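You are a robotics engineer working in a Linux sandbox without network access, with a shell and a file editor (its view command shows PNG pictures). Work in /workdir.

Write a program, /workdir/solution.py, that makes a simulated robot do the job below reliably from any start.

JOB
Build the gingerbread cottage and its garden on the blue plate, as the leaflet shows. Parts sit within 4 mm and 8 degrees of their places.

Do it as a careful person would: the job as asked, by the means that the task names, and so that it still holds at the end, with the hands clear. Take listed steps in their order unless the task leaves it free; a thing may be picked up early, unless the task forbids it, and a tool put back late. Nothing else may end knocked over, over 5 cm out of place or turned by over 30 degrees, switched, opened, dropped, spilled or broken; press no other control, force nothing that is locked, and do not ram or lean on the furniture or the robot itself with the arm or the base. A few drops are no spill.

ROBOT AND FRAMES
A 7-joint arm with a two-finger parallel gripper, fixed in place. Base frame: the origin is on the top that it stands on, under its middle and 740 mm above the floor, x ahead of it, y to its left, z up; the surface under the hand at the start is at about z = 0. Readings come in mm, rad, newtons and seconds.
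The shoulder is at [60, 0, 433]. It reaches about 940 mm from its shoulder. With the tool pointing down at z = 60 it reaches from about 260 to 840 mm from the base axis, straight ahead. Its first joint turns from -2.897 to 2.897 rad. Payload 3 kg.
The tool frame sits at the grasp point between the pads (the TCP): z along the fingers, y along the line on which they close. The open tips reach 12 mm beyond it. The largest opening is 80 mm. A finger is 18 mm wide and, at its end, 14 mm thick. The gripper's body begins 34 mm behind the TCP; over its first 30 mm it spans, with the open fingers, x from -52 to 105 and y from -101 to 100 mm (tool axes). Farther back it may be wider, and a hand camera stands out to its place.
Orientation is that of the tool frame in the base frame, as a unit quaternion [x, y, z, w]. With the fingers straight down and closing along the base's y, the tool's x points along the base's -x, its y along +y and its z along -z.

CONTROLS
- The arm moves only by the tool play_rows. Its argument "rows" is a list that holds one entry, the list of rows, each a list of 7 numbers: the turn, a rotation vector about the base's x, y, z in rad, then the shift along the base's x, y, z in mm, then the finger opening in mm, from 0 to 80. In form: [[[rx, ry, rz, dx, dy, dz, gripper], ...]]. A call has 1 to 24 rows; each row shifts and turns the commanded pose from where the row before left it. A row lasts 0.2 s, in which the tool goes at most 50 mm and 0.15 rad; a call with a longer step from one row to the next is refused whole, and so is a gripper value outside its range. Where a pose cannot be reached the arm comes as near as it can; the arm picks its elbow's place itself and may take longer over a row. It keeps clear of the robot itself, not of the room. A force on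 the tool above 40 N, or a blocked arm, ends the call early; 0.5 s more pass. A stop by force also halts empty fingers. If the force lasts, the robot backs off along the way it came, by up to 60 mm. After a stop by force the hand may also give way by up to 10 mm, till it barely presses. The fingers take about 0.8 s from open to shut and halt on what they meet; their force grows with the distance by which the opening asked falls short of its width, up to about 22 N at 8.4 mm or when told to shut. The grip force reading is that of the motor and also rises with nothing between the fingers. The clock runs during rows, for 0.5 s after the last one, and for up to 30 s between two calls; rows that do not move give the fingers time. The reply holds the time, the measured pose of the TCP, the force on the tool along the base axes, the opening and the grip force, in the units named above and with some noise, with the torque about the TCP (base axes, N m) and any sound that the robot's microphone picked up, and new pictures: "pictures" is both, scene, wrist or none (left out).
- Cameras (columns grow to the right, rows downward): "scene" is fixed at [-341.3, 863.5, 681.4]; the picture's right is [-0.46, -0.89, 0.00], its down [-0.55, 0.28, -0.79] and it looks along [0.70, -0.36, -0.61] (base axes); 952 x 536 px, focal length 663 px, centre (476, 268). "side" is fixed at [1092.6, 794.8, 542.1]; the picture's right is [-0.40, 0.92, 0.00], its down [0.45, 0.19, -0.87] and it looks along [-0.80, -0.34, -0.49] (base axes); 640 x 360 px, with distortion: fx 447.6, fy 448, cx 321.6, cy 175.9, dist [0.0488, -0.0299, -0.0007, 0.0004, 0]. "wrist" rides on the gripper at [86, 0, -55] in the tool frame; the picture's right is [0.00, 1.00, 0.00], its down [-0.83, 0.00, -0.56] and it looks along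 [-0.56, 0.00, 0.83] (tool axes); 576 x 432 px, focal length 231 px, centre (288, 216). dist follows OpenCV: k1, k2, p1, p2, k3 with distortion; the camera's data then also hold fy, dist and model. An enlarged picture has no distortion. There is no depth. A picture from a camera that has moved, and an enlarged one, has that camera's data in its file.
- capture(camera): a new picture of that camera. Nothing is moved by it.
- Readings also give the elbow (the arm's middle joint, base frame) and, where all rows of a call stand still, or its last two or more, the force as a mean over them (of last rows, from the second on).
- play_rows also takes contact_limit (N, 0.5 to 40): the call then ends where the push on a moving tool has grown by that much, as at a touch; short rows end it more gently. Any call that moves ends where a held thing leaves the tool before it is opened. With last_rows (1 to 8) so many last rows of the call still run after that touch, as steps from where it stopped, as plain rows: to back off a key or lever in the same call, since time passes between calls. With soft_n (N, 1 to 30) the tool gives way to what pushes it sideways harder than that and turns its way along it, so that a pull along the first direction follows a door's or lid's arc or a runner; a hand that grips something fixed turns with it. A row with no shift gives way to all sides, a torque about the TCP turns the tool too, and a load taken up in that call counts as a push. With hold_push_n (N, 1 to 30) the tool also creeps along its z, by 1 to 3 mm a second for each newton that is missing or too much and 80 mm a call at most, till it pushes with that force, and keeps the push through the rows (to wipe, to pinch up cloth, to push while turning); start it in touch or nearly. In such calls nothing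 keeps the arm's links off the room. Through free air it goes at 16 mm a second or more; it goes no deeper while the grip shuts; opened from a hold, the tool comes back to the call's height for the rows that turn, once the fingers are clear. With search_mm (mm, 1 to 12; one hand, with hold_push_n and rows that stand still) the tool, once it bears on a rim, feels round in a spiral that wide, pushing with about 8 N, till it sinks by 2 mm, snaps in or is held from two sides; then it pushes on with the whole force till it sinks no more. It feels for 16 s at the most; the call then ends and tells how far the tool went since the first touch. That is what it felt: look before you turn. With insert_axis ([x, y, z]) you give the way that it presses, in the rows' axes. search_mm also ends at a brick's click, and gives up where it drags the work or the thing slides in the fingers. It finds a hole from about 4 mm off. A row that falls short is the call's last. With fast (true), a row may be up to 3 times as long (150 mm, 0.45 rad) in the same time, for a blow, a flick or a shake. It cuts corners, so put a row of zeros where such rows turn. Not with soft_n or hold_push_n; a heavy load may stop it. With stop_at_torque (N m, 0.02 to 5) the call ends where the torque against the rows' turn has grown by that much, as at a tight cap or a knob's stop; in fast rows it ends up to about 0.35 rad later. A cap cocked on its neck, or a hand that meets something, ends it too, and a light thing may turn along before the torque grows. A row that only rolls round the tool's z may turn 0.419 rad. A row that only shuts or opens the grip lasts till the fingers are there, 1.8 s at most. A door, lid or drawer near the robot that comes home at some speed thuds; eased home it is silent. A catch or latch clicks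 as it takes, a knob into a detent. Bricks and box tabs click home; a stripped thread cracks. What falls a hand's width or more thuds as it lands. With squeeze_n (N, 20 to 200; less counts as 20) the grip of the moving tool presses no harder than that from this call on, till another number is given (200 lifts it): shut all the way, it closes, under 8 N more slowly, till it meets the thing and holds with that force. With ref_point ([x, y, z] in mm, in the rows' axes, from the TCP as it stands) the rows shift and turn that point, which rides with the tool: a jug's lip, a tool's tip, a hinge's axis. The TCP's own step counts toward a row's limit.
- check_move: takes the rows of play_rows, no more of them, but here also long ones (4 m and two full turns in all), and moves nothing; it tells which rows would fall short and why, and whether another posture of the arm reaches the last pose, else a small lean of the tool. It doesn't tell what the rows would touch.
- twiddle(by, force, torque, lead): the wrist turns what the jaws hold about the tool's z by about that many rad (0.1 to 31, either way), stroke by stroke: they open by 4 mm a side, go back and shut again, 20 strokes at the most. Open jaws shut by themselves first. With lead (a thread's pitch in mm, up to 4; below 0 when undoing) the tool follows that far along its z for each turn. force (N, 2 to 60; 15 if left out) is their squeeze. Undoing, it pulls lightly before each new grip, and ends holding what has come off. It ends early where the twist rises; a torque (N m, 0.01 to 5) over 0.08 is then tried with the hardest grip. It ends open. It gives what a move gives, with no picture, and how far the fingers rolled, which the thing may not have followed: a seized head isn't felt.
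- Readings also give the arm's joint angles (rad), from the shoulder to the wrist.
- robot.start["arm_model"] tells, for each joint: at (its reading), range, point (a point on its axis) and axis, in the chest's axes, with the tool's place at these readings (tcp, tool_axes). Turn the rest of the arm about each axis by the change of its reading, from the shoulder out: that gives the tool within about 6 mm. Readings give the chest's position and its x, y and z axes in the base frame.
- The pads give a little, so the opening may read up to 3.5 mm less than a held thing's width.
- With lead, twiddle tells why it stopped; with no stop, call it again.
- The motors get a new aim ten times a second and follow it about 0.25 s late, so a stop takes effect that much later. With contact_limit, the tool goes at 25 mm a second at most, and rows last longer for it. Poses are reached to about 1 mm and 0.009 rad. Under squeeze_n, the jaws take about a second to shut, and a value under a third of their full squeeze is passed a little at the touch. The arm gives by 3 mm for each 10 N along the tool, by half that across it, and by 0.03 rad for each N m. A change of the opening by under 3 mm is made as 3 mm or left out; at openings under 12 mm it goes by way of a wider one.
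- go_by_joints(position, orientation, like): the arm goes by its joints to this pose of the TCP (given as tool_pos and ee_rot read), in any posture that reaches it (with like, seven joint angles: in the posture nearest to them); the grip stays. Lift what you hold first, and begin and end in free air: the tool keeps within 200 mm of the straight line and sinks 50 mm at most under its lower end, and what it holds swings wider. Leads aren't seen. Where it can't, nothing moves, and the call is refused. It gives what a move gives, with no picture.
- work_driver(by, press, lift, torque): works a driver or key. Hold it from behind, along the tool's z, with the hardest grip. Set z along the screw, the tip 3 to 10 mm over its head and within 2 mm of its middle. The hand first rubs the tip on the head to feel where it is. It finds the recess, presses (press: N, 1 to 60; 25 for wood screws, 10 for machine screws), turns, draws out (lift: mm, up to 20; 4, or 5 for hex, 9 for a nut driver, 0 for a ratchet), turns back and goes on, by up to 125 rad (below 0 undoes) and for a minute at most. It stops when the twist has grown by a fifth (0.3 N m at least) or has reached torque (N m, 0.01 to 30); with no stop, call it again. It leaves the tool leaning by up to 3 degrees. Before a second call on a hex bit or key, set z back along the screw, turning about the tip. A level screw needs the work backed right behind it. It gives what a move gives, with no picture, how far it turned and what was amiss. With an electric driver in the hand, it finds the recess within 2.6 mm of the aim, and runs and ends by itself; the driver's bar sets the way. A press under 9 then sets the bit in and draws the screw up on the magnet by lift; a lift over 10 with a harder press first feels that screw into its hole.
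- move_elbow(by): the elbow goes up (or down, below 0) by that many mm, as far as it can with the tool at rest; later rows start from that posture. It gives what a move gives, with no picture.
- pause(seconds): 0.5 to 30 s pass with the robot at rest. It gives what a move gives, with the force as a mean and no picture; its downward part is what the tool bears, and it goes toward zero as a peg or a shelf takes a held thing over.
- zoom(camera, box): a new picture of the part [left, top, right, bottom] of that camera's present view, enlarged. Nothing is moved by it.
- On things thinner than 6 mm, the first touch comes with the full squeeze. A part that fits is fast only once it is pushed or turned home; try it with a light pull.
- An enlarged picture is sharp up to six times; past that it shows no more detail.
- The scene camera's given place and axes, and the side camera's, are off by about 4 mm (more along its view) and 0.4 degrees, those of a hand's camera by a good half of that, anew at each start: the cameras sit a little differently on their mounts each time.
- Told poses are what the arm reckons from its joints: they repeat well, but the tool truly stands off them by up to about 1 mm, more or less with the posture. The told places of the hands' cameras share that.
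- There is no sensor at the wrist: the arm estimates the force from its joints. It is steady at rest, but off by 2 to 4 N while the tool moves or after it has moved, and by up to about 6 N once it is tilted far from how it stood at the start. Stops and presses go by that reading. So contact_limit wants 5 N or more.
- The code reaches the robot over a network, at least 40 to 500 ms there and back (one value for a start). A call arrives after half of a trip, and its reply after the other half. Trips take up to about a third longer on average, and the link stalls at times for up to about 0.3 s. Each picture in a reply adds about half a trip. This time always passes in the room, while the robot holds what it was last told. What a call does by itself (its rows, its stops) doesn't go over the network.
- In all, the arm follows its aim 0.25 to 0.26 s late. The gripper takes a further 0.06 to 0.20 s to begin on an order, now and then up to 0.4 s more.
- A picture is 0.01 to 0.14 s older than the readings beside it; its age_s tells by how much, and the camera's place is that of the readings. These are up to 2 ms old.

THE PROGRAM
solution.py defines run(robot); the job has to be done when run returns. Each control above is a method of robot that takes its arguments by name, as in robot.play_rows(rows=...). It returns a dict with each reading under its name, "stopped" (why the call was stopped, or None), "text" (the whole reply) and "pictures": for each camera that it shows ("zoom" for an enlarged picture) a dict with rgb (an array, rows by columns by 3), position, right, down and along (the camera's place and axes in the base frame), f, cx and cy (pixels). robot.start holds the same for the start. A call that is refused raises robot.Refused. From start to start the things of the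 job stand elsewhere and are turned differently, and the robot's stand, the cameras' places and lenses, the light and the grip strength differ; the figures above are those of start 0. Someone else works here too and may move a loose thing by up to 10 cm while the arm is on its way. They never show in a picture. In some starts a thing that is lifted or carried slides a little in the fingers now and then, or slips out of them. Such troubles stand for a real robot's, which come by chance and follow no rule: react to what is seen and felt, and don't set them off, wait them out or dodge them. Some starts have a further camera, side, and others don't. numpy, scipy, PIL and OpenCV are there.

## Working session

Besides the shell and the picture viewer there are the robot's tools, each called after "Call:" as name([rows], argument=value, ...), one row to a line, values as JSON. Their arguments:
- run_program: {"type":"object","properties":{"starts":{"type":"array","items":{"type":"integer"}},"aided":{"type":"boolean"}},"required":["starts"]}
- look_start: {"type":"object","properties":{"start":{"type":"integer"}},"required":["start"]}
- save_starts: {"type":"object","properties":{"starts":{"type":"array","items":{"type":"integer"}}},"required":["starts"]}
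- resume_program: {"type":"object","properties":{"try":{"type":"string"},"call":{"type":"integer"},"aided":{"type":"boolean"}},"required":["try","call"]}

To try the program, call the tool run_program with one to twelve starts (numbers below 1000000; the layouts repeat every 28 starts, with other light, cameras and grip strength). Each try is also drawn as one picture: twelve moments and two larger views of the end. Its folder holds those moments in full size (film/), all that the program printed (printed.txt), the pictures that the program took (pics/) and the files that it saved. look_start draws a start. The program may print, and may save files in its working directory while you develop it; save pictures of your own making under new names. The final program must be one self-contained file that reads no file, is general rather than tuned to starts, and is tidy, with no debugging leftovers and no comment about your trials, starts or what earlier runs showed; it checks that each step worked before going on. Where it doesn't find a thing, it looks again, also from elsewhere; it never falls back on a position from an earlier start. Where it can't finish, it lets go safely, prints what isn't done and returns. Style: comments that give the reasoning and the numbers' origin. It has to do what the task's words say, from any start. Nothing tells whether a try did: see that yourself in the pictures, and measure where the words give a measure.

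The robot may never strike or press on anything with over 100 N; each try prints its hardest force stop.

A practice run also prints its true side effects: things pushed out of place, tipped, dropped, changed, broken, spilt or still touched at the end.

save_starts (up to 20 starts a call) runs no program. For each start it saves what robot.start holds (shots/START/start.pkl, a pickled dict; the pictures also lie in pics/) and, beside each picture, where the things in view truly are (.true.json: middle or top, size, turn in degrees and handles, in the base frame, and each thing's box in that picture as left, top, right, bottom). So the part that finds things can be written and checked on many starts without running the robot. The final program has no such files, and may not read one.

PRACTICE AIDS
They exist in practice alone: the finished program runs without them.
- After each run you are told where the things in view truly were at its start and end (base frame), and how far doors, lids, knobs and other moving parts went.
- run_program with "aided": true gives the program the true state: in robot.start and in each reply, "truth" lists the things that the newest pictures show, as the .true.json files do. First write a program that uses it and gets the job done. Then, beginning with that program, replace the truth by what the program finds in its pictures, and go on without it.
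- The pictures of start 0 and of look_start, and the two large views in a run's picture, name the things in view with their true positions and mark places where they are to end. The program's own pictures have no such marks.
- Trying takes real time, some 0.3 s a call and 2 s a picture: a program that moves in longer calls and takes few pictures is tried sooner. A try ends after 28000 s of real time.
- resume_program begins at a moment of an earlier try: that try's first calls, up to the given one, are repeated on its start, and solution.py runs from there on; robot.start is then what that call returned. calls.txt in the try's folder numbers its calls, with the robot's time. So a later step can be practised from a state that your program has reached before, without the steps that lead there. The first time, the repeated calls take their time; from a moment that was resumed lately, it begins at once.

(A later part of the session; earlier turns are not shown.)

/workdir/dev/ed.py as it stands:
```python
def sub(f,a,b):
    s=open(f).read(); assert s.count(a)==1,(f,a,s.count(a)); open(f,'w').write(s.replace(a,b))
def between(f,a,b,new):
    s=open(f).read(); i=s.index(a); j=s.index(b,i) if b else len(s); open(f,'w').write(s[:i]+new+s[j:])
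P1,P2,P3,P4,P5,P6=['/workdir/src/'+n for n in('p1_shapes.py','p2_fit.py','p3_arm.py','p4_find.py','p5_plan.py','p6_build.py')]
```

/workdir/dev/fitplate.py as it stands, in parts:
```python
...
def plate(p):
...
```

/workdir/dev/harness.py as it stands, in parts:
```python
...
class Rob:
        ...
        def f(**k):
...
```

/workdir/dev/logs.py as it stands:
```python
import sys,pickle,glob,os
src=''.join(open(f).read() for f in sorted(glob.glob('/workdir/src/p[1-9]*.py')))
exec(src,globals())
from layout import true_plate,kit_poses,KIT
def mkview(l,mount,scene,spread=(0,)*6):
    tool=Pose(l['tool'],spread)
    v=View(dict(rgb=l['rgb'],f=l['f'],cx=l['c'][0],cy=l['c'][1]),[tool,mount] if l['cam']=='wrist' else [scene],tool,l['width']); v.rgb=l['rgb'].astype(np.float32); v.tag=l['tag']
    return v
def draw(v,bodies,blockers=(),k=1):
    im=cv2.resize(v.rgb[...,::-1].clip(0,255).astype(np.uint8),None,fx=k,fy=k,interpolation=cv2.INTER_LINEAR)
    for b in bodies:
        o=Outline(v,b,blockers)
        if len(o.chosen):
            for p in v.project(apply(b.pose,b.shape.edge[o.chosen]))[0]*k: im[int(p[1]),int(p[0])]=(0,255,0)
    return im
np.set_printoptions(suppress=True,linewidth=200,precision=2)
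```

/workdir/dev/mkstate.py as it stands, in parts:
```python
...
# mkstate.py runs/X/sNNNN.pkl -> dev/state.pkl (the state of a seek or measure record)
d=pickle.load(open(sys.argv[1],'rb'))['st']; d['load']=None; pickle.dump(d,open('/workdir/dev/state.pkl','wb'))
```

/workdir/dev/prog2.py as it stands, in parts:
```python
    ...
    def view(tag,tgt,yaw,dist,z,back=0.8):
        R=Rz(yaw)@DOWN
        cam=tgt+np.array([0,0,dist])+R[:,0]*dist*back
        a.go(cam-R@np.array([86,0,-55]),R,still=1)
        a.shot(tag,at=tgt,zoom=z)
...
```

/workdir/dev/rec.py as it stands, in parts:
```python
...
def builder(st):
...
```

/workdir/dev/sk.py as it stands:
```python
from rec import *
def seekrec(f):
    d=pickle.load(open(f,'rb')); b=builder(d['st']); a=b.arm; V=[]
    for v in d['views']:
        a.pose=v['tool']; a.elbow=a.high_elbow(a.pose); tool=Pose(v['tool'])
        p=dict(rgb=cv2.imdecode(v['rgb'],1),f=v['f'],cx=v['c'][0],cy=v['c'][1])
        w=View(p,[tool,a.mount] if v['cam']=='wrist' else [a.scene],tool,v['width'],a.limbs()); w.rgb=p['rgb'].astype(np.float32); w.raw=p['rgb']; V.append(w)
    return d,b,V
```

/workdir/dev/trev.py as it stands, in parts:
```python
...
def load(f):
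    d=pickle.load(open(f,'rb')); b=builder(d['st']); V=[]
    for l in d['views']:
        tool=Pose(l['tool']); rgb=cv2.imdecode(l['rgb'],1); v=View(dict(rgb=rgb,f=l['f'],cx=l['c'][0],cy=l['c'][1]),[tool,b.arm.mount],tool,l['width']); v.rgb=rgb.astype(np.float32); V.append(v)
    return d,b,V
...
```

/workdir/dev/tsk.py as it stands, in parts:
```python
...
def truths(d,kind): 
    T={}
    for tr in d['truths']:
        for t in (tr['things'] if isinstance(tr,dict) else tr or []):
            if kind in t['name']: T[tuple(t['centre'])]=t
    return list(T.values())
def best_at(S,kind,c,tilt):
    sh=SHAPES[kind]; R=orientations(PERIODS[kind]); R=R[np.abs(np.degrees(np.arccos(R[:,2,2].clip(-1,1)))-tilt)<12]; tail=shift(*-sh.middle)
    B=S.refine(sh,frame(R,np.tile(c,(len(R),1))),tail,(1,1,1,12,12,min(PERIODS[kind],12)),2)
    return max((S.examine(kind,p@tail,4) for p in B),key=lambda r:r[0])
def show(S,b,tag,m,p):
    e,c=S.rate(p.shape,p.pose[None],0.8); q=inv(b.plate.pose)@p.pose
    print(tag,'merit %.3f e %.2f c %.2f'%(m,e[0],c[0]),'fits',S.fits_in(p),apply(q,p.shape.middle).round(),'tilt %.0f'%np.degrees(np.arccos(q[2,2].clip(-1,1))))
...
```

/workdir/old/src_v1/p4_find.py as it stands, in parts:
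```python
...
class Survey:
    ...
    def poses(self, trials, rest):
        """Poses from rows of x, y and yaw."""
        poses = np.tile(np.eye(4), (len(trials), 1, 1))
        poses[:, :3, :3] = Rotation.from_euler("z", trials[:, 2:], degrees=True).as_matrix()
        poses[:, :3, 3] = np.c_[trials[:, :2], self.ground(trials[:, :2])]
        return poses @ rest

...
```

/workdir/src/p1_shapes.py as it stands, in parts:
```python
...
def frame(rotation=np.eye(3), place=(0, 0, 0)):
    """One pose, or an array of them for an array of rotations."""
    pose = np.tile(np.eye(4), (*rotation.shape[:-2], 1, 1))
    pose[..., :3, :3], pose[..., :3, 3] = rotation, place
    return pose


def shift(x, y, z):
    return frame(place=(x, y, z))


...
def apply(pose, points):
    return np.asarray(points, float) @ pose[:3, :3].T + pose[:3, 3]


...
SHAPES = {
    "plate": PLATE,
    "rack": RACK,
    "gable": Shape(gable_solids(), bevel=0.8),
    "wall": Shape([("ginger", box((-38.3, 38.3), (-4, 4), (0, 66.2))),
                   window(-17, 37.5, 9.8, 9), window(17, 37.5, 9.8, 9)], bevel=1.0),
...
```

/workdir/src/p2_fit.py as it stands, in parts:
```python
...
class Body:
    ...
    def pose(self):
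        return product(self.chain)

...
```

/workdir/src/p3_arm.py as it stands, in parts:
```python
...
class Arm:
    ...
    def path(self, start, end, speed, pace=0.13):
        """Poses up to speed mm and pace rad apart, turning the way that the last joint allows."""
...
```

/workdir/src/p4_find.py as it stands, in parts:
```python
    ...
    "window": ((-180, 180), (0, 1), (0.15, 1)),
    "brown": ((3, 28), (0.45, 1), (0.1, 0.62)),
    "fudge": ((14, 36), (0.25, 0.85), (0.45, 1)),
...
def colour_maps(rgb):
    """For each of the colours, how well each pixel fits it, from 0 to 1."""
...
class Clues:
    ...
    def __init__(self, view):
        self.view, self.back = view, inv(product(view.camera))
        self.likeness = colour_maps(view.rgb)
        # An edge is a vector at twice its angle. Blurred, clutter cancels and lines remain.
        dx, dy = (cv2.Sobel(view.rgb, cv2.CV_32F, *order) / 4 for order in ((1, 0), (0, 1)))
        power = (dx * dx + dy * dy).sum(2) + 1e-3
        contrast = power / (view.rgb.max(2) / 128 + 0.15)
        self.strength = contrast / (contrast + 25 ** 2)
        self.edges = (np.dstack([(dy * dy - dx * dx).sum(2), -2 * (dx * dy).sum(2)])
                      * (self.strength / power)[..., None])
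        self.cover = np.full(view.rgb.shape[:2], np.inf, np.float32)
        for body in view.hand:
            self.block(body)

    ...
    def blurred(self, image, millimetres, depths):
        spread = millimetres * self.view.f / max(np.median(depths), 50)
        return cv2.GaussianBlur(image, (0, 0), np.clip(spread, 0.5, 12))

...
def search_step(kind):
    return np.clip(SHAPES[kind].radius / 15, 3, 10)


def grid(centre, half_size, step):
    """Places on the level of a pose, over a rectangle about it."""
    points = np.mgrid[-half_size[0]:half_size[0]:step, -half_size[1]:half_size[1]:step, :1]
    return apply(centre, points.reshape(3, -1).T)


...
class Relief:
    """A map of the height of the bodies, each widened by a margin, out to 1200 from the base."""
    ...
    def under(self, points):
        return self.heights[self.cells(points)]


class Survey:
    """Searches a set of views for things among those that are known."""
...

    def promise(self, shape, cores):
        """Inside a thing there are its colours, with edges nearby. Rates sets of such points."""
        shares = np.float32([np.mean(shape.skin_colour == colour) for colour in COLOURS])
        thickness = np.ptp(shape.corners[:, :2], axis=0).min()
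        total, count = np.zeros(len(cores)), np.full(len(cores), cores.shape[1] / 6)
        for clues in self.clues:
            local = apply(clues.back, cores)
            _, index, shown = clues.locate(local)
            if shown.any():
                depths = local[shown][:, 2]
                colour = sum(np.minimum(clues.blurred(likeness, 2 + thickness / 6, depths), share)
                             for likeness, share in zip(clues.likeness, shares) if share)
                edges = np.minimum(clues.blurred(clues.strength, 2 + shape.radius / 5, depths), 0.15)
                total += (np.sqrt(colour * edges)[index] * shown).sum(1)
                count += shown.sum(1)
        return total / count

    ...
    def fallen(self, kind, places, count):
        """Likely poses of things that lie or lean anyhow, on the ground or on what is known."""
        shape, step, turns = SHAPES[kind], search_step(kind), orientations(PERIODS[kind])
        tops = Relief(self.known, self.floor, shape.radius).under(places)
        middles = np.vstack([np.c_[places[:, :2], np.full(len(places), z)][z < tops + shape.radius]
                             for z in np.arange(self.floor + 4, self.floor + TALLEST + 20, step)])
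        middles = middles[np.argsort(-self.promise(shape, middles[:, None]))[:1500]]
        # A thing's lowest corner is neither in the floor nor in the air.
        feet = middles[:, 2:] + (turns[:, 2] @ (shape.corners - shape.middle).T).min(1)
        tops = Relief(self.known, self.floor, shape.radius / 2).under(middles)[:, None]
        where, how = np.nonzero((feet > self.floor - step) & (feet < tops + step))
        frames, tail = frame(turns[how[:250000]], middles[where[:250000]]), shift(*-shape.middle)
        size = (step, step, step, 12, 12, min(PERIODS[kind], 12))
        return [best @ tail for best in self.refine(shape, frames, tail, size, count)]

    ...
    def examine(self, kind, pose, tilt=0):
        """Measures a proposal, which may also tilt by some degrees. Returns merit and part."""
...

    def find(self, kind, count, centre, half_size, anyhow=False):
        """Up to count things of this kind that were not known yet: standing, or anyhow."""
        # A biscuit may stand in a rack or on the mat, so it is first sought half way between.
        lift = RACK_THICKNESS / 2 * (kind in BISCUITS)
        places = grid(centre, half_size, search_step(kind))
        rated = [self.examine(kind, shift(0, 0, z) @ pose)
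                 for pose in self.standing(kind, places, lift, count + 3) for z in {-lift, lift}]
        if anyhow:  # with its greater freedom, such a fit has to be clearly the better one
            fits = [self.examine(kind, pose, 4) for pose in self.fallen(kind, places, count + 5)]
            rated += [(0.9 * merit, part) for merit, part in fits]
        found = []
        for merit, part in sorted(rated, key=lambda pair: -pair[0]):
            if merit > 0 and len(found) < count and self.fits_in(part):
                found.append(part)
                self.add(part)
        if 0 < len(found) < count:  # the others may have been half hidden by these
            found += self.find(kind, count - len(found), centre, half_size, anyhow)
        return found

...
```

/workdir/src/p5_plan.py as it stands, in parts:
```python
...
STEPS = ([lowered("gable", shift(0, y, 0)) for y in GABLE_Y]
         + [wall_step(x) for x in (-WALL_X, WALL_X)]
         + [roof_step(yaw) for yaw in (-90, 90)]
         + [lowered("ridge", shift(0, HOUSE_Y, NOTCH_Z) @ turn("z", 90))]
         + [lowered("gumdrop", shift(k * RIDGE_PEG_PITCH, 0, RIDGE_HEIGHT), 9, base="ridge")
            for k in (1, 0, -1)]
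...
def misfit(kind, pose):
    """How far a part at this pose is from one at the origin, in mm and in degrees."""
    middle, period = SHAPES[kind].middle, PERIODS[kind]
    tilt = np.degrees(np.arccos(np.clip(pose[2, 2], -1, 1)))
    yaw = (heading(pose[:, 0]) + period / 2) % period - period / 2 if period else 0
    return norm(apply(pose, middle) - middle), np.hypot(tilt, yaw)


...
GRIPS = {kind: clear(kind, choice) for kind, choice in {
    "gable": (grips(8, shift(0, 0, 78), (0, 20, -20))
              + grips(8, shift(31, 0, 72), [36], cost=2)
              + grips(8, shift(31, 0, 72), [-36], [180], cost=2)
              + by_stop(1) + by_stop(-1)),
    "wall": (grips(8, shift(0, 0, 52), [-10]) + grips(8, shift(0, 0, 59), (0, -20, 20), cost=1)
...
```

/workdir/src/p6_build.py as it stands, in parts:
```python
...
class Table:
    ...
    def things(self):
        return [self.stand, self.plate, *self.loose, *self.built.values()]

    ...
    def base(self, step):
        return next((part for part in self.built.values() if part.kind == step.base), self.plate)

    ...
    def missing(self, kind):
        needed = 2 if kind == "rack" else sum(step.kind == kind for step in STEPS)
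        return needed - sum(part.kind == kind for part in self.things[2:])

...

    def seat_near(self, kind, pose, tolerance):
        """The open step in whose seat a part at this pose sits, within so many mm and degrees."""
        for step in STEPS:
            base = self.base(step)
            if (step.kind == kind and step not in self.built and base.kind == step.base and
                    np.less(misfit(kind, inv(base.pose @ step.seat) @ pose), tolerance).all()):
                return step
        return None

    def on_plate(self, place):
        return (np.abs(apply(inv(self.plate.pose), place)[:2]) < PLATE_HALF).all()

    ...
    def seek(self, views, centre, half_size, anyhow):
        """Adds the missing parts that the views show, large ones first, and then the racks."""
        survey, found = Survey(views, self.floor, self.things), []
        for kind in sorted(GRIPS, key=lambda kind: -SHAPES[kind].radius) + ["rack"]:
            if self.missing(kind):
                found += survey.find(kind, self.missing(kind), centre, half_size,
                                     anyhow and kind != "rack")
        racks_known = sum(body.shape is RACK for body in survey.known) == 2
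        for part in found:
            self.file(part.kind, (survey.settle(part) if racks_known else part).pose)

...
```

```bash
cd /workdir; cat > /tmp/e2.py <<'EOF'
import sys; sys.path.insert(0,'/workdir/dev')
from ed import *
sub(P4,'"brown": ((3, 28), (0.45, 1), (0.1, 0.62)),','"brown": ((3, 28), (0.45, 1), (0.1, 0.72)),')
sub(P4,"""        self.likeness = colour_maps(view.rgb)
""","""        self.likeness = colour_maps(view.rgb)
        # A tint that fills much of the picture is the ground's, even if a part has its like.
        tint = (24 * view.rgb[..., :2] / (view.rgb.sum(2, keepdims=True) + 1)).astype(int) @ (24, 1)
        self.rarity = np.float32(1 / (1 + 10 * np.bincount(tint.ravel())[tint] / tint.size))
""")
sub(P4,"    def promise(self, shape, cores):","    def promise(self, shape, cores, rare=False):")
sub(P4,"""                colour = sum(np.minimum(clues.blurred(likeness, 2 + thickness / 6, depths), share)
                             for likeness, share in zip(clues.likeness, shares) if share)
""","""                maps = clues.likeness[shares > 0] * (clues.rarity if rare else 1)
                colour = sum(np.minimum(clues.blurred(likeness, 2 + thickness / 6, depths), share)
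                             for likeness, share in zip(maps, shares[shares > 0]))
""")
sub(P4,"self.promise(shape, middles[:, None]))[:1500]","self.promise(shape, middles[:, None], rare=True))[:1500]")
sub(P4,'''    def find(self, kind, count, centre, half_size, anyhow=False):
        """Up to count things of this kind that were not known yet: standing, or anyhow."""
''','''    def find(self, kind, count, centre, half_size, anyhow=False, hints=()):
        """Up to count things of this kind that were not known yet: standing, or anyhow."""
''')
sub(P4,"""            fits = [self.examine(kind, pose, 4) for pose in self.fallen(kind, places, count + 5)]
            rated += [(0.9 * merit, part) for merit, part in fits]
""","""            for pose in (*hints, *self.fallen(kind, places, count + 5)):
                merit, part = self.examine(kind, pose, 4)
                rated.append((merit * (0.9 if pose[2, 2] > -0.8 else 0.65), part))  # or on its head
""")
sub(P4,"count - len(found), centre, half_size, anyhow)","count - len(found), centre, half_size, anyhow, hints)")
sub(P6,"""                found += survey.find(kind, self.missing(kind), centre, half_size,
                                     anyhow and kind != "rack")
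""","""                seats = [seat for _, seat in self.open_seats(kind)]  # a part may fall in by itself
                found += survey.find(kind, self.missing(kind), centre, half_size,
                                     anyhow and kind != "rack", seats)
""")
between(P6,"    def seat_near(self","    def on_plate",'''    def open_seats(self, kind):
        """Pairs of an open step for this kind of part and the pose of its seat."""
        return [(step, self.base(step).pose @ step.seat) for step in STEPS if step.kind == kind
                and step not in self.built and self.base(step).kind == step.base]

    def seat_near(self, kind, pose, tolerance):
        """The open step in whose seat a part at this pose sits, within so many mm and degrees."""
        return next((step for step, seat in self.open_seats(kind)
                     if np.less(misfit(kind, inv(seat) @ pose), tolerance).all()), None)

''')
EOF
python3 /tmp/e2.py; cd dev; cat > tseek.py <<'EOF'
from tsk import *
import glob,time
from multiprocessing import Pool
def job(f):
    d=pickle.load(open(f,'rb'))
    if not d['anyhow']: return None
    b=builder(d['st']); miss=[k for k in GRIPS if b.missing(k)]
    if not miss or len(miss)>3: return None
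    d,b,V=seekrec(f); old=b.things; t=time.time(); b.seek(V,d['centre'],d['half'],True); out=[]
    for k in miss:
        T=truths(d,k); mid=lambda p:apply(p.pose,p.shape.middle)
        new=[p for p in b.things if p not in old and p.kind==k]
        lost=[t for t in T if all(norm(t['centre']-mid(p))>6 for p in b.things[2:] if p.kind==k)]
        wrong=[p for p in new if all(norm(t['centre']-mid(p))>6 for t in T)]
        out.append((k,'WRONG' if wrong else 'LOST' if lost and b.missing(k) else 'ok' if new else '-', *([apply(inv(b.plate.pose),lost[0]['centre']).round().tolist(),lost[0]['tilt']] if lost and (wrong or b.missing(k)) else [])))
    return f[8:-4],'%.0fs'%(time.time()-t),out
if __name__=='__main__':
    F=sorted(sum((glob.glob('../runs/%s*/s0*.pkl'%a) for a in sys.argv[1:]),[])); n=0
    with Pool(2) as p:
        for r in p.imap(job,F):
            if r and any(o[1]!='ok' for o in r[2]): print(*r,flush=True)
            elif r: n+=1
    print('ok',n)
EOF
export OMP_NUM_THREADS=1; cat rec.py | head -20; time timeout 500 python3 tseek.py 056 057
```

```text
from logs import *
import time
def builder(st):
    b=Builder.__new__(Builder); b.arm=Arm.__new__(Arm); a=b.arm
    a.mount=Pose(st['mount']); a.scene=Pose(st['scene'],(4,4,8,.4,.4,.4)); a.shoulder=st['shoulder']; a.told_offset=st['off']; a.pose=st['pose']; a.width=st['width']; a.opening=st['opening']; a.aim=None; a.bumps=[]
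    a.lenses={k:dict(v,rgb=np.zeros(v['rgb'],np.uint8)) for k,v in st['lenses'].items()}
    a.elbow=st.get('elbow',a.high_elbow(a.pose)); a.reaches=lambda *w:True
    b.stand=Body(STAND); b.plate=Part('plate',Pose(st['plate0'],(1,1,.5,.05,.05,.3))); b.plate.chain[0].value=st['plate']; b.loose=[loose_part(k,p) for k,p in st['loose']]; b.built={}
    for k,p in st['built']: b.built[STEPS[k]]=Part(STEPS[k].kind,*b.base(STEPS[k]).chain,Pose(p))
    b.load=None; b.random=np.random.default_rng(0); b.follow_plate=lambda:False
    if st['load']: k,g,v,gu=st['load']; b.load=Load(k,Grip(*g) if len(g)>3 else Grip(g[0],g[0]+14,*g[1:3]),gu); b.load.slide.value=v
    return b
def views_of(d,a):
    V=[]
    for p in d['pics']:
        p=dict(p,rgb=cv2.imdecode(p['rgb'],1)); wrist=p['rgb'].shape[1]/p['rgb'].shape[0]<1.5
        if wrist: a.pose=shift(*-a.told_offset)@camera_pose(p)@inv(MOUNT)
        tool=Pose(a.pose); V.append(View(p,[tool,a.mount] if wrist else [a.scene],tool,a.width,a.limbs())); V[-1].raw=p['rgb']
    return V
def rec(run,n):
056_start15/s0572 9s [('ridge', 'LOST', [-26.0, -98.0, 20.0], 90)]
056_start15/s0603 15s [('ridge', 'LOST', [-26.0, -98.0, 20.0], 90)]
056_start15/s0634 13s [('ridge', 'LOST', [-26.0, -98.0, 20.0], 90)]
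056_start15/s0665 13s [('ridge', 'LOST', [-26.0, -98.0, 20.0], 90)]
056_start15/s0681 8s [('ridge', 'LOST', [-26.0, -98.0, 20.0], 90)]
056_start15/s0712 14s [('ridge', 'LOST', [-26.0, -98.0, 20.0], 90)]
056_start15/s0743 12s [('ridge', 'LOST', [-26.0, -98.0, 20.0], 90)]
056_start15/s0774 13s [('ridge', 'LOST', [-26.0, -98.0, 20.0], 90)]
056_start15/s0822 14s [('ridge', 'LOST', [-26.0, -98.0, 20.0], 90)]
056_start15/s0853 12s [('ridge', 'LOST', [-26.0, -98.0, 20.0], 90)]
056_start15/s0884 14s [('ridge', 'LOST', [-26.0, -98.0, 20.0], 90)]
056_start15/s0900 8s [('ridge', 'LOST', [-26.0, -98.0, 20.0], 90)]
056_start15/s0931 14s [('ridge', 'LOST', [-26.0, -98.0, 20.0], 90)]
056_start15/s0962 13s [('ridge', 'LOST', [-26.0, -98.0, 20.0], 90)]
056_start15/s0993 14s [('ridge', 'LOST', [-26.0, -98.0, 20.0], 90)]
056_start16/s0386 14s [('roof panel', 'LOST', [-41.0, 20.0, 87.0], 50)]
056_start16/s0408 8s [('roof panel', 'WRONG', [-42.0, 20.0, 87.0], 50)]
056_start16/s0430 8s [('roof panel', 'LOST', [-41.0, 20.0, 87.0], 50)]
056_start16/s0461 13s [('roof panel', 'WRONG', [-41.0, 20.0, 87.0], 50)]
057_start21/s0137 17s [('gable', 'ok'), ('wall', 'WRONG', [-235.0, -13.0, 30.0], 15)]
057_start21/s0812 5s [('post', 'WRONG')]
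057_start21/s0999 8s [('stem', 'WRONG')]
ok 30
real	4m50.099s
user	8m57.324s
sys	0m13.498s
```

```bash
cd /workdir/dev; export OMP_NUM_THREADS=1; cat > t1.py <<'EOF'
from tsk import *
d,b,V=seekrec('../runs/'+sys.argv[1]+'.pkl'); kind=sys.argv[2]; S=Survey(V,b.floor,b.things)
for st,seat in b.open_seats(kind): show(S,b,'seat',*S.examine(kind,seat,4))
print([ (apply(inv(b.plate.pose),t['centre']).round().tolist(),t['tilt']) for t in truths(d,kind)])
cv2.imwrite('b%s.jpg'%sys.argv[3],np.hstack([cv2.resize(v.raw[...,::-1],(480,360)) for v in V[:4]]))
EOF
(python3 t1.py 056_start16/s0386 "roof panel" 1; python3 tsk.py 056_start16/s0386 "roof panel";python3 t1.py 056_start15/s0572 ridge 4;  python3 tsk.py 056_start15/s0572 ridge ) > /tmp/a1.txt 2>&1 & (python3 t1.py 057_start21/s0812 post 2; python3 tsk.py 057_start21/s0812 post;  python3 t1.py 057_start21/s0999 stem 3;python3 tsk.py 057_start21/s0999 stem ) > /tmp/a2.txt 2>&1; wait; grep -v ^prop /tmp/a1.txt /tmp/a2.txt -h; python3 -c "
import cv2,numpy as np
cv2.imwrite('a.jpg',np.vstack([cv2.imread('b%d.jpg'%k) for k in (1,4,2,3)]))"
```

```text
seat merit 0.000 e 0.27 c 0.38 fits True [-41.  17.  87.] tilt 50
seat merit 0.000 e 0.08 c 0.28 fits True [40. 16. 87.] tilt 50
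[([235.0, 45.0, 26.0], 0), ([-41.0, 20.0, 87.0], 50)]
{'name': 'gingerbread roof panel', 'centre': [347.0, 436.0, 103.0], 'size': [120.0, 8.0, 58.0], 'yaw': 90.0, 'tilt': 50, 'foot_top_z': [82.0, 125.0]}
TRUE merit 0.197 e 0.46 c 0.45 fits True [-41.  21.  88.] tilt 50
  -> merit 0.239 e 0.48 c 0.53 fits True [-41.  21.  88.] tilt 129
  -> merit 0.195 e 0.46 c 0.46 fits True [-41.  21.  88.] tilt 51
  -> merit 0.133 e 0.35 c 0.56 fits True [-40.  21.  90.] tilt 129
  -> merit 0.121 e 0.38 c 0.47 fits True [-43.  20.  90.] tilt 41
  -> merit 0.080 e 0.26 c 0.53 fits True [-45.  20.  88.] tilt 137
  -> merit 0.076 e 0.26 c 0.51 fits False [-36.  21.  83.] tilt 32
seat merit 0.000 e 0.01 c 0.16 fits True [  0.  16. 110.] tilt 0
[([-26.0, -98.0, 20.0], 90)]
{'name': 'wafer ridge', 'centre': [298.0, 547.0, 37.0], 'size': [18.0, 116.0, 29.0], 'yaw': -91.0, 'tilt': 90, 'foot_top_z': [28.0, 46.0]}
TRUE merit 0.177 e 0.36 c 0.54 fits True [-26. -98.  21.] tilt 89
  -> merit 0.000 e 0.24 c 0.50 fits False [-24. -91.  11.] tilt 172
  -> merit 0.000 e 0.17 c 0.53 fits False [-33. -95.  10.] tilt 152
  -> merit 0.000 e 0.20 c 0.50 fits True [-26. -91.  27.] tilt 168
  -> merit 0.000 e 0.20 c 0.53 fits False [-24. -92.  11.] tilt 172
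  -> merit 0.000 e 0.20 c 0.46 fits False [-14. -92.   9.] tilt 163
  -> merit 0.000 e 0.12 c 0.63 fits False [-43. -96.   4.] tilt 138
seat merit 0.000 e -0.05 c 0.14 fits False [ 29. -93.  20.] tilt 3
seat merit 0.000 e -0.03 c 0.24 fits False [ 75. -93.  18.] tilt 2
[([-340.0, -135.0, 12.0], 0)]
  -> merit 0.305 e 0.39 c 0.81 fits True [-280. -160.   -2.] tilt 90
  -> merit 0.265 e 0.37 c 0.76 fits True [-280. -160.   -2.] tilt 91
  -> merit 0.271 e 0.38 c 0.76 fits True [-280. -161.   -2.] tilt 89
  -> merit 0.162 e 0.28 c 0.73 fits True [-284. -168.   -2.] tilt 89
  -> merit 0.170 e 0.28 c 0.72 fits True [-280. -161.   -4.] tilt 99
  -> merit 0.131 e 0.25 c 0.75 fits True [-276. -152.   -2.] tilt 89
seat merit 0.000 e -0.01 c 0.74 fits True [ 97. -40.  11.] tilt 2
[]
  -> merit 0.303 e 0.45 c 0.74 fits True [210. -34.   8.] tilt 179
  -> merit 0.286 e 0.46 c 0.69 fits True [210. -34.   8.] tilt 1
  -> merit 0.239 e 0.43 c 0.72 fits True [210. -35.   9.] tilt 172
  -> merit 0.189 e 0.37 c 0.72 fits True [212. -33.   9.] tilt 168
  -> merit 0.155 e 0.29 c 0.83 fits True [211. -32.  11.] tilt 163
  -> merit 0.159 e 0.30 c 0.81 fits True [207. -34.  13.] tilt 153
```

View /workdir/dev/a.jpg

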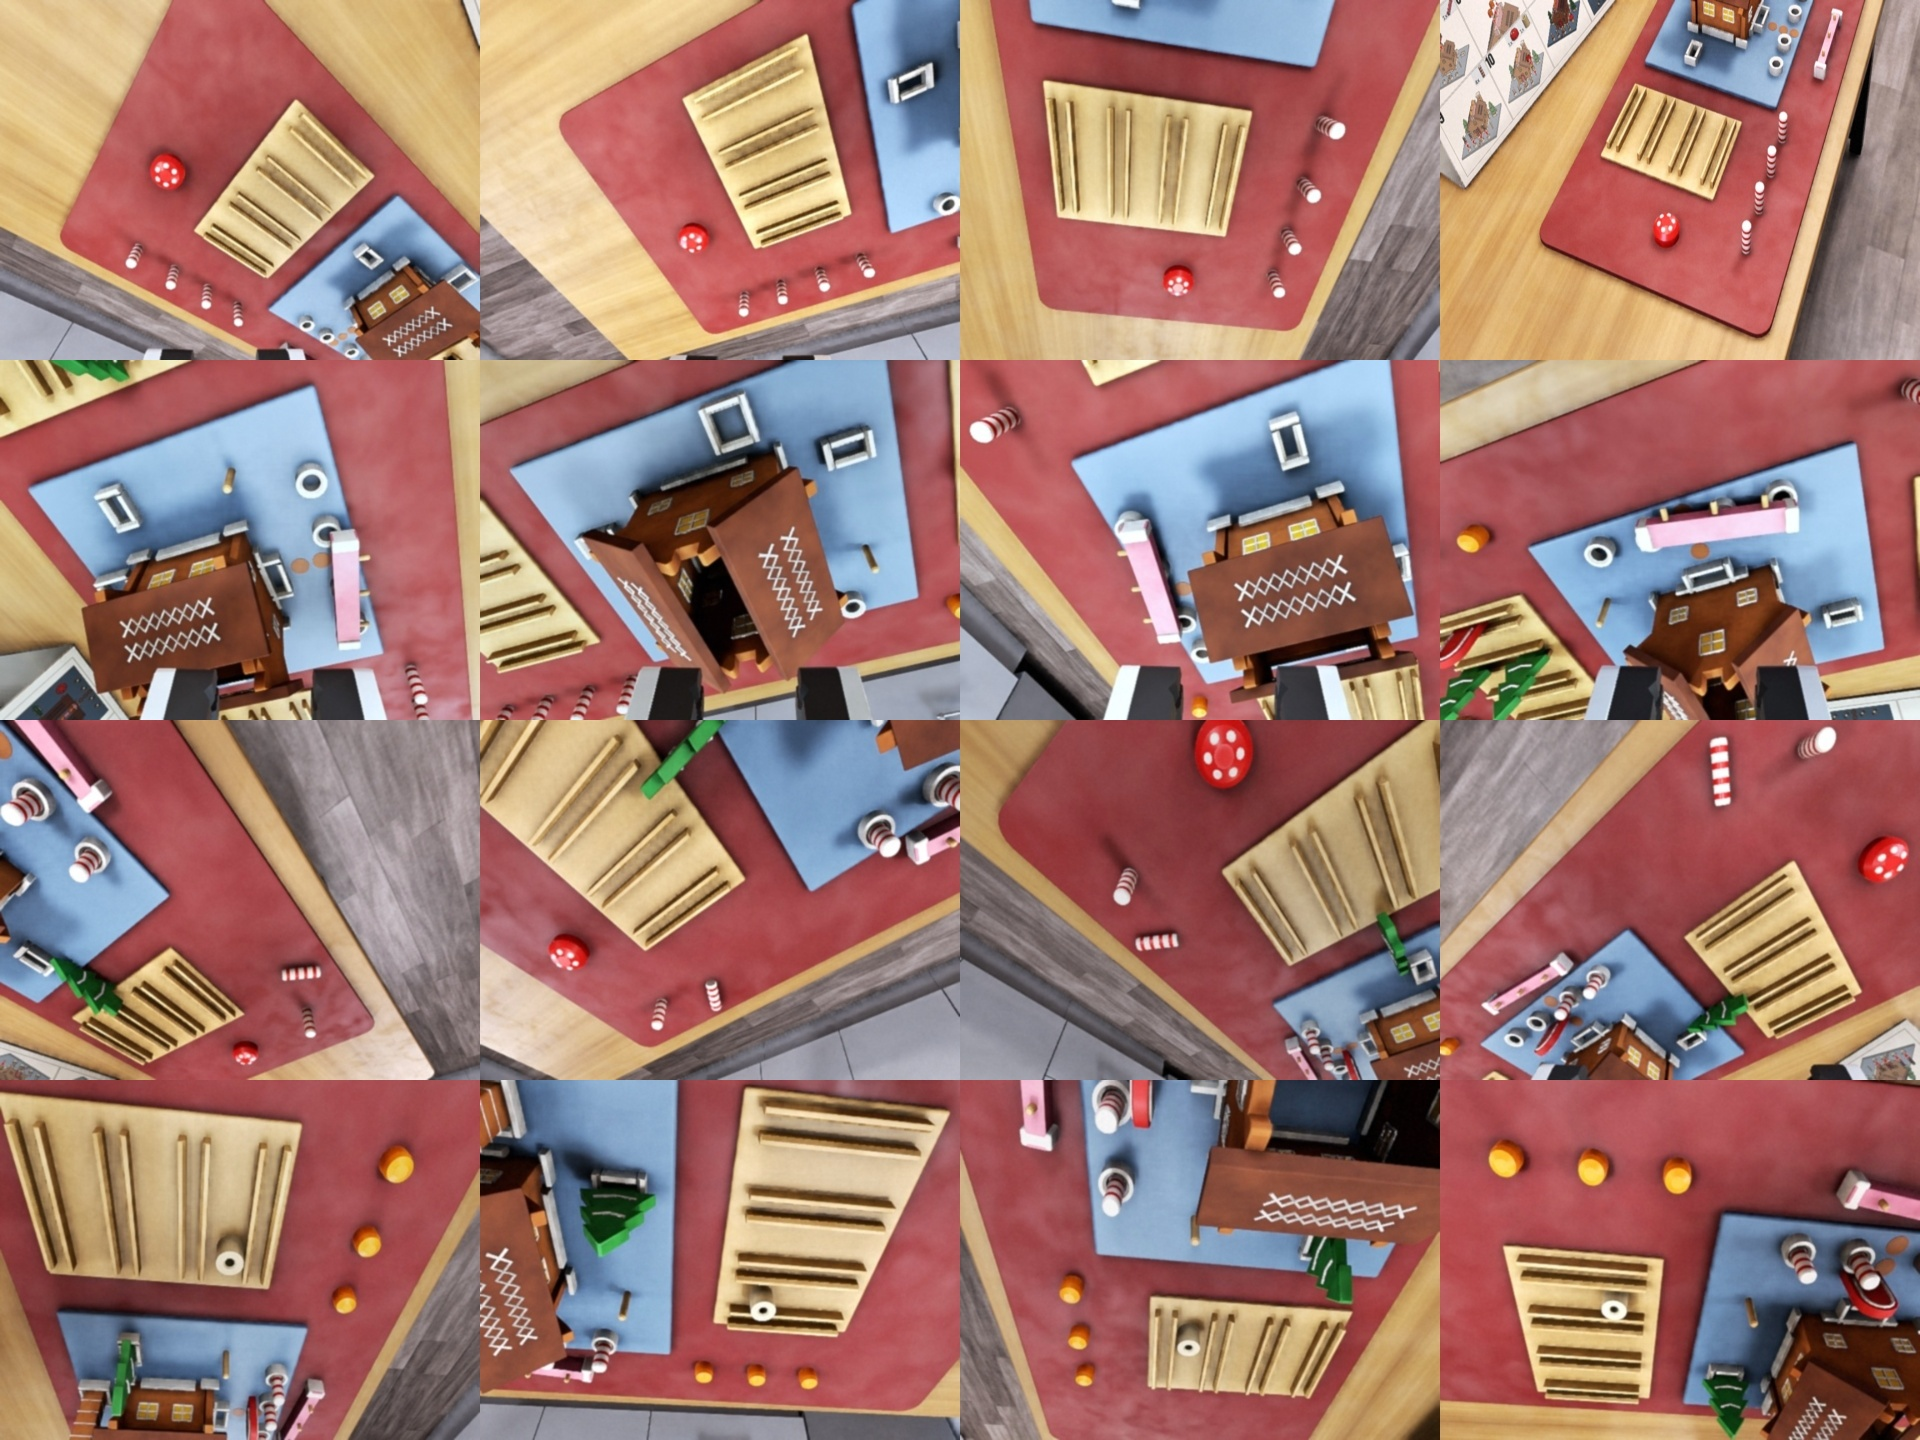

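```bash
cd /workdir/dev; export OMP_NUM_THREADS=1; cat > t2.py <<'EOF'
from tsk import *
d,b,V=seekrec('../runs/'+sys.argv[1]+'.pkl'); kind=sys.argv[2]; S=Survey(V,b.floor,b.things)
known=[apply(p.pose,p.shape.middle) for p in b.things[2:] if p.kind==kind]
t=[t for t in truths(d,kind) if all(norm(t['centre']-k)>6 for k in known)][0]
m,tp=best_at(S,kind,np.array(t['centre'],float),t['tilt']); show(S,b,'TRUE',m,tp)
sh=SHAPES[kind]; C=apply(tp.pose,sh.middle)
_p=S.promise
def pr(shape,cores,**k):
    r=_p(shape,cores,**k); dd=norm(cores[:,0]-C,axis=1); o=np.argsort(-r); print('ranks of near middles',np.flatnonzero(dd[o]<4)[:5],'best at',apply(inv(b.plate.pose),cores[o[[0,20,50,100,200]],0]).round().tolist()); return r
S.promise=pr
_r=S.rate
def rt(shape,poses,blur):
    e,c=_r(shape,poses,blur); dd=norm(poses[:,:3,:3]@sh.middle+poses[:,:3,3]-C,axis=1); ang=np.degrees(np.arccos(np.minimum(np.abs((poses[:,:3,0]*tp.pose[:3,0]).sum(1)),(poses[:,:3,2]*tp.pose[:3,2]).sum(1)).clip(-1,1)))
    ok=(dd<5)&(ang<14); print(len(poses),'near',ok.sum(),'%.3f'%(e*c)[ok].max(initial=0),'best %.3f'%(e*c).max(),'rank',((e*c)>(e*c)[ok].max(initial=0)).sum()); return e,c
S.rate=rt
S.fallen(kind,grid(d['centre'],d['half'],search_step(kind)),6)
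EOF
python3 t2.py 056_start15/s0572 ridge > /tmp/a1.txt 2>&1 & python3 t2.py 057_start21/s0137 wall >/tmp/a2.txt 2>&1; wait; cat /tmp/a1.txt /tmp/a2.txt
```

```text
TRUE merit 0.177 e 0.36 c 0.54 fits True [-26. -98.  21.] tilt 89
ranks of near middles [ 979 1302 1728 2362] best at [[-54.0, -92.0, 8.0], [-50.0, -88.0, 8.0], [2.0, -103.0, 20.0], [-46.0, -96.0, 20.0], [-14.0, -104.0, 20.0]]
41667 near 0 0.000 best 0.053 rank 16711
41667 near 0 0.000 best 0.048 rank 16851
41667 near 0 0.000 best 0.057 rank 17050
41667 near 0 0.000 best 0.053 rank 17444
41666 near 0 0.000 best 0.042 rank 16866
41666 near 0 0.000 best 0.046 rank 16562
10656 near 0 0.000 best 0.071 rank 9963
3552 near 0 0.000 best 0.089 rank 3475
1776 near 0 0.000 best 0.116 rank 1765
888 near 0 0.000 best 0.123 rank 887
TRUE merit 0.088 e 0.22 c 0.72 fits True [-235.  -14.   31.] tilt 14
ranks of near middles [3995 4644 8779 8780 9231] best at [[-265.0, -1.0, 47.0], [-271.0, -2.0, 51.0], [-271.0, 2.0, 40.0], [-251.0, 19.0, 3.0], [-258.0, 16.0, 7.0]]
41667 near 0 0.000 best 0.064 rank 22579
41667 near 0 0.000 best 0.100 rank 22526
41667 near 0 0.000 best 0.104 rank 22697
41667 near 0 0.000 best 0.106 rank 23580
41666 near 0 0.000 best 0.112 rank 22507
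41666 near 0 0.000 best 0.104 rank 24131
10656 near 0 0.000 best 0.147 rank 10424
3552 near 0 0.000 best 0.183 rank 3535
1776 near 0 0.000 best 0.185 rank 1772
888 near 0 0.000 best 0.186 rank 887
```

```bash
cd /workdir; cat > /tmp/e3.py <<'EOF'
import sys; sys.path.insert(0,'/workdir/dev')
from ed import *
sub(P4,"anyhow=False, hints=()):","anyhow=False):")
sub(P4,"for pose in (*hints, *self.fallen(kind, places, count + 5)):","for pose in self.fallen(kind, places, count + 5):")
sub(P4,"half_size, anyhow, hints)","half_size, anyhow)")
sub(P6,"""                seats = [seat for _, seat in self.open_seats(kind)]  # a part may fall in by itself
                found += survey.find(kind, self.missing(kind), centre, half_size,
                                     anyhow and kind != "rack", seats)
""","""                found += survey.find(kind, self.missing(kind), centre, half_size,
                                     anyhow and kind != "rack")
""")
between(P6,"    def open_seats(self","    def on_plate",'''    def seat_near(self, kind, pose, tolerance):
        """The open step in whose seat a part at this pose sits, within so many mm and degrees."""
        for step in STEPS:
            base = self.base(step)
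            if (step.kind == kind and step not in self.built and base.kind == step.base and
                    np.less(misfit(kind, inv(base.pose @ step.seat) @ pose), tolerance).all()):
                return step
        return None

''')
between(P4,"        middles = middles[np.argsort(-self.promise","        size = (step, step, step, 12",'''        middles = middles[np.argsort(-self.promise(shape, middles[:, None], rare=True))[:2500]]
        # A long thing shows its colours toward both of its ends as well.
        extent = np.ptp(shape.corners, axis=0)
        arms, along = np.unique((turns[:, :, extent.argmax()] * 6).round() / 6, axis=0,
                                return_inverse=True)
        cores = middles[:, None, None] + arms[:, None] * extent.max() * [[-0.3], [0], [0.3]]
        promise = self.promise(shape, cores.reshape(-1, 3, 3), rare=True).reshape(len(middles), -1)
        # A thing's lowest corner is neither in the floor nor in the air.
        feet = middles[:, 2:] + (turns[:, 2] @ (shape.corners - shape.middle).T).min(1)
        tops = Relief(self.known, self.floor, shape.radius / 2).under(middles)[:, None]
        where, how = np.nonzero((feet > self.floor - step) & (feet < tops + step))
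        likely = np.argsort(-promise[where, along.ravel()[how]])[:250000]
        frames, tail = frame(turns[how[likely]], middles[where[likely]]), shift(*-shape.middle)
''')
EOF
python3 /tmp/e3.py; cd dev; export OMP_NUM_THREADS=1; sed -i 's/r=_p(shape,cores,\*\*k); dd/r=_p(shape,cores,**k); print(len(cores),time.time()%1000); dd/' t2.py; (time python3 t2.py 056_start15/s0572 ridge) > /tmp/a1.txt 2>&1 & (time python3 t2.py 057_start21/s0137 wall) >/tmp/a2.txt 2>&1; wait; cat /tmp/a1.txt /tmp/a2.txt
```

```text
TRUE merit 0.177 e 0.36 c 0.54 fits True [-26. -98.  21.] tilt 89
173494 561.1619534492493
ranks of near middles [ 979 1302 1728 2362] best at [[-54.0, -92.0, 8.0], [-50.0, -88.0, 8.0], [2.0, -103.0, 20.0], [-46.0, -96.0, 20.0], [-14.0, -104.0, 20.0]]
1287500 563.843802690506
ranks of near middles [2782 3527 3866 5118 5824] best at [[169.0, 80.0, -10.0], [21.0, -101.0, 8.0], [-2.0, -78.0, -21.0], [-6.0, -113.0, 33.0], [-21.0, -97.0, 31.0]]
41667 near 14 0.070 best 0.077 rank 1
41667 near 0 0.000 best 0.068 rank 31653
41667 near 0 0.000 best 0.055 rank 30351
41667 near 0 0.000 best 0.056 rank 28829
41666 near 0 0.000 best 0.053 rank 26621
41666 near 0 0.000 best 0.047 rank 25193
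10656 near 66 0.111 best 0.111 rank 0
3552 near 66 0.136 best 0.141 rank 1
1776 near 93 0.154 best 0.158 rank 2
888 near 136 0.163 best 0.168 rank 2

real	0m11.629s
user	0m10.505s
sys	0m0.912s
TRUE merit 0.088 e 0.22 c 0.72 fits True [-235.  -14.   31.] tilt 14
198590 560.9063036441803
ranks of near middles [3995 4644 8779 8780 9231] best at [[-265.0, -1.0, 47.0], [-271.0, -2.0, 51.0], [-271.0, 2.0, 40.0], [-251.0, 19.0, 3.0], [-258.0, 16.0, 7.0]]
1287500 563.5987310409546
ranks of near middles [62109 63210 76593 78693 79074] best at [[-258.0, 26.0, -0.0], [-219.0, 12.0, -0.0], [-219.0, 37.0, 14.0], [-260.0, 11.0, 6.0], [-216.0, 37.0, 14.0]]
41667 near 0 0.000 best 0.100 rank 29981
41667 near 0 0.000 best 0.108 rank 29921
41667 near 0 0.000 best 0.106 rank 29160
41667 near 0 0.000 best 0.105 rank 29029
41666 near 0 0.000 best 0.102 rank 28785
41666 near 0 0.000 best 0.094 rank 28073
10656 near 0 0.000 best 0.146 rank 10491
3552 near 0 0.000 best 0.172 rank 3534
1776 near 0 0.000 best 0.185 rank 1772
888 near 0 0.000 best 0.197 rank 886

real	0m11.283s
user	0m10.129s
sys	0m0.964s
```

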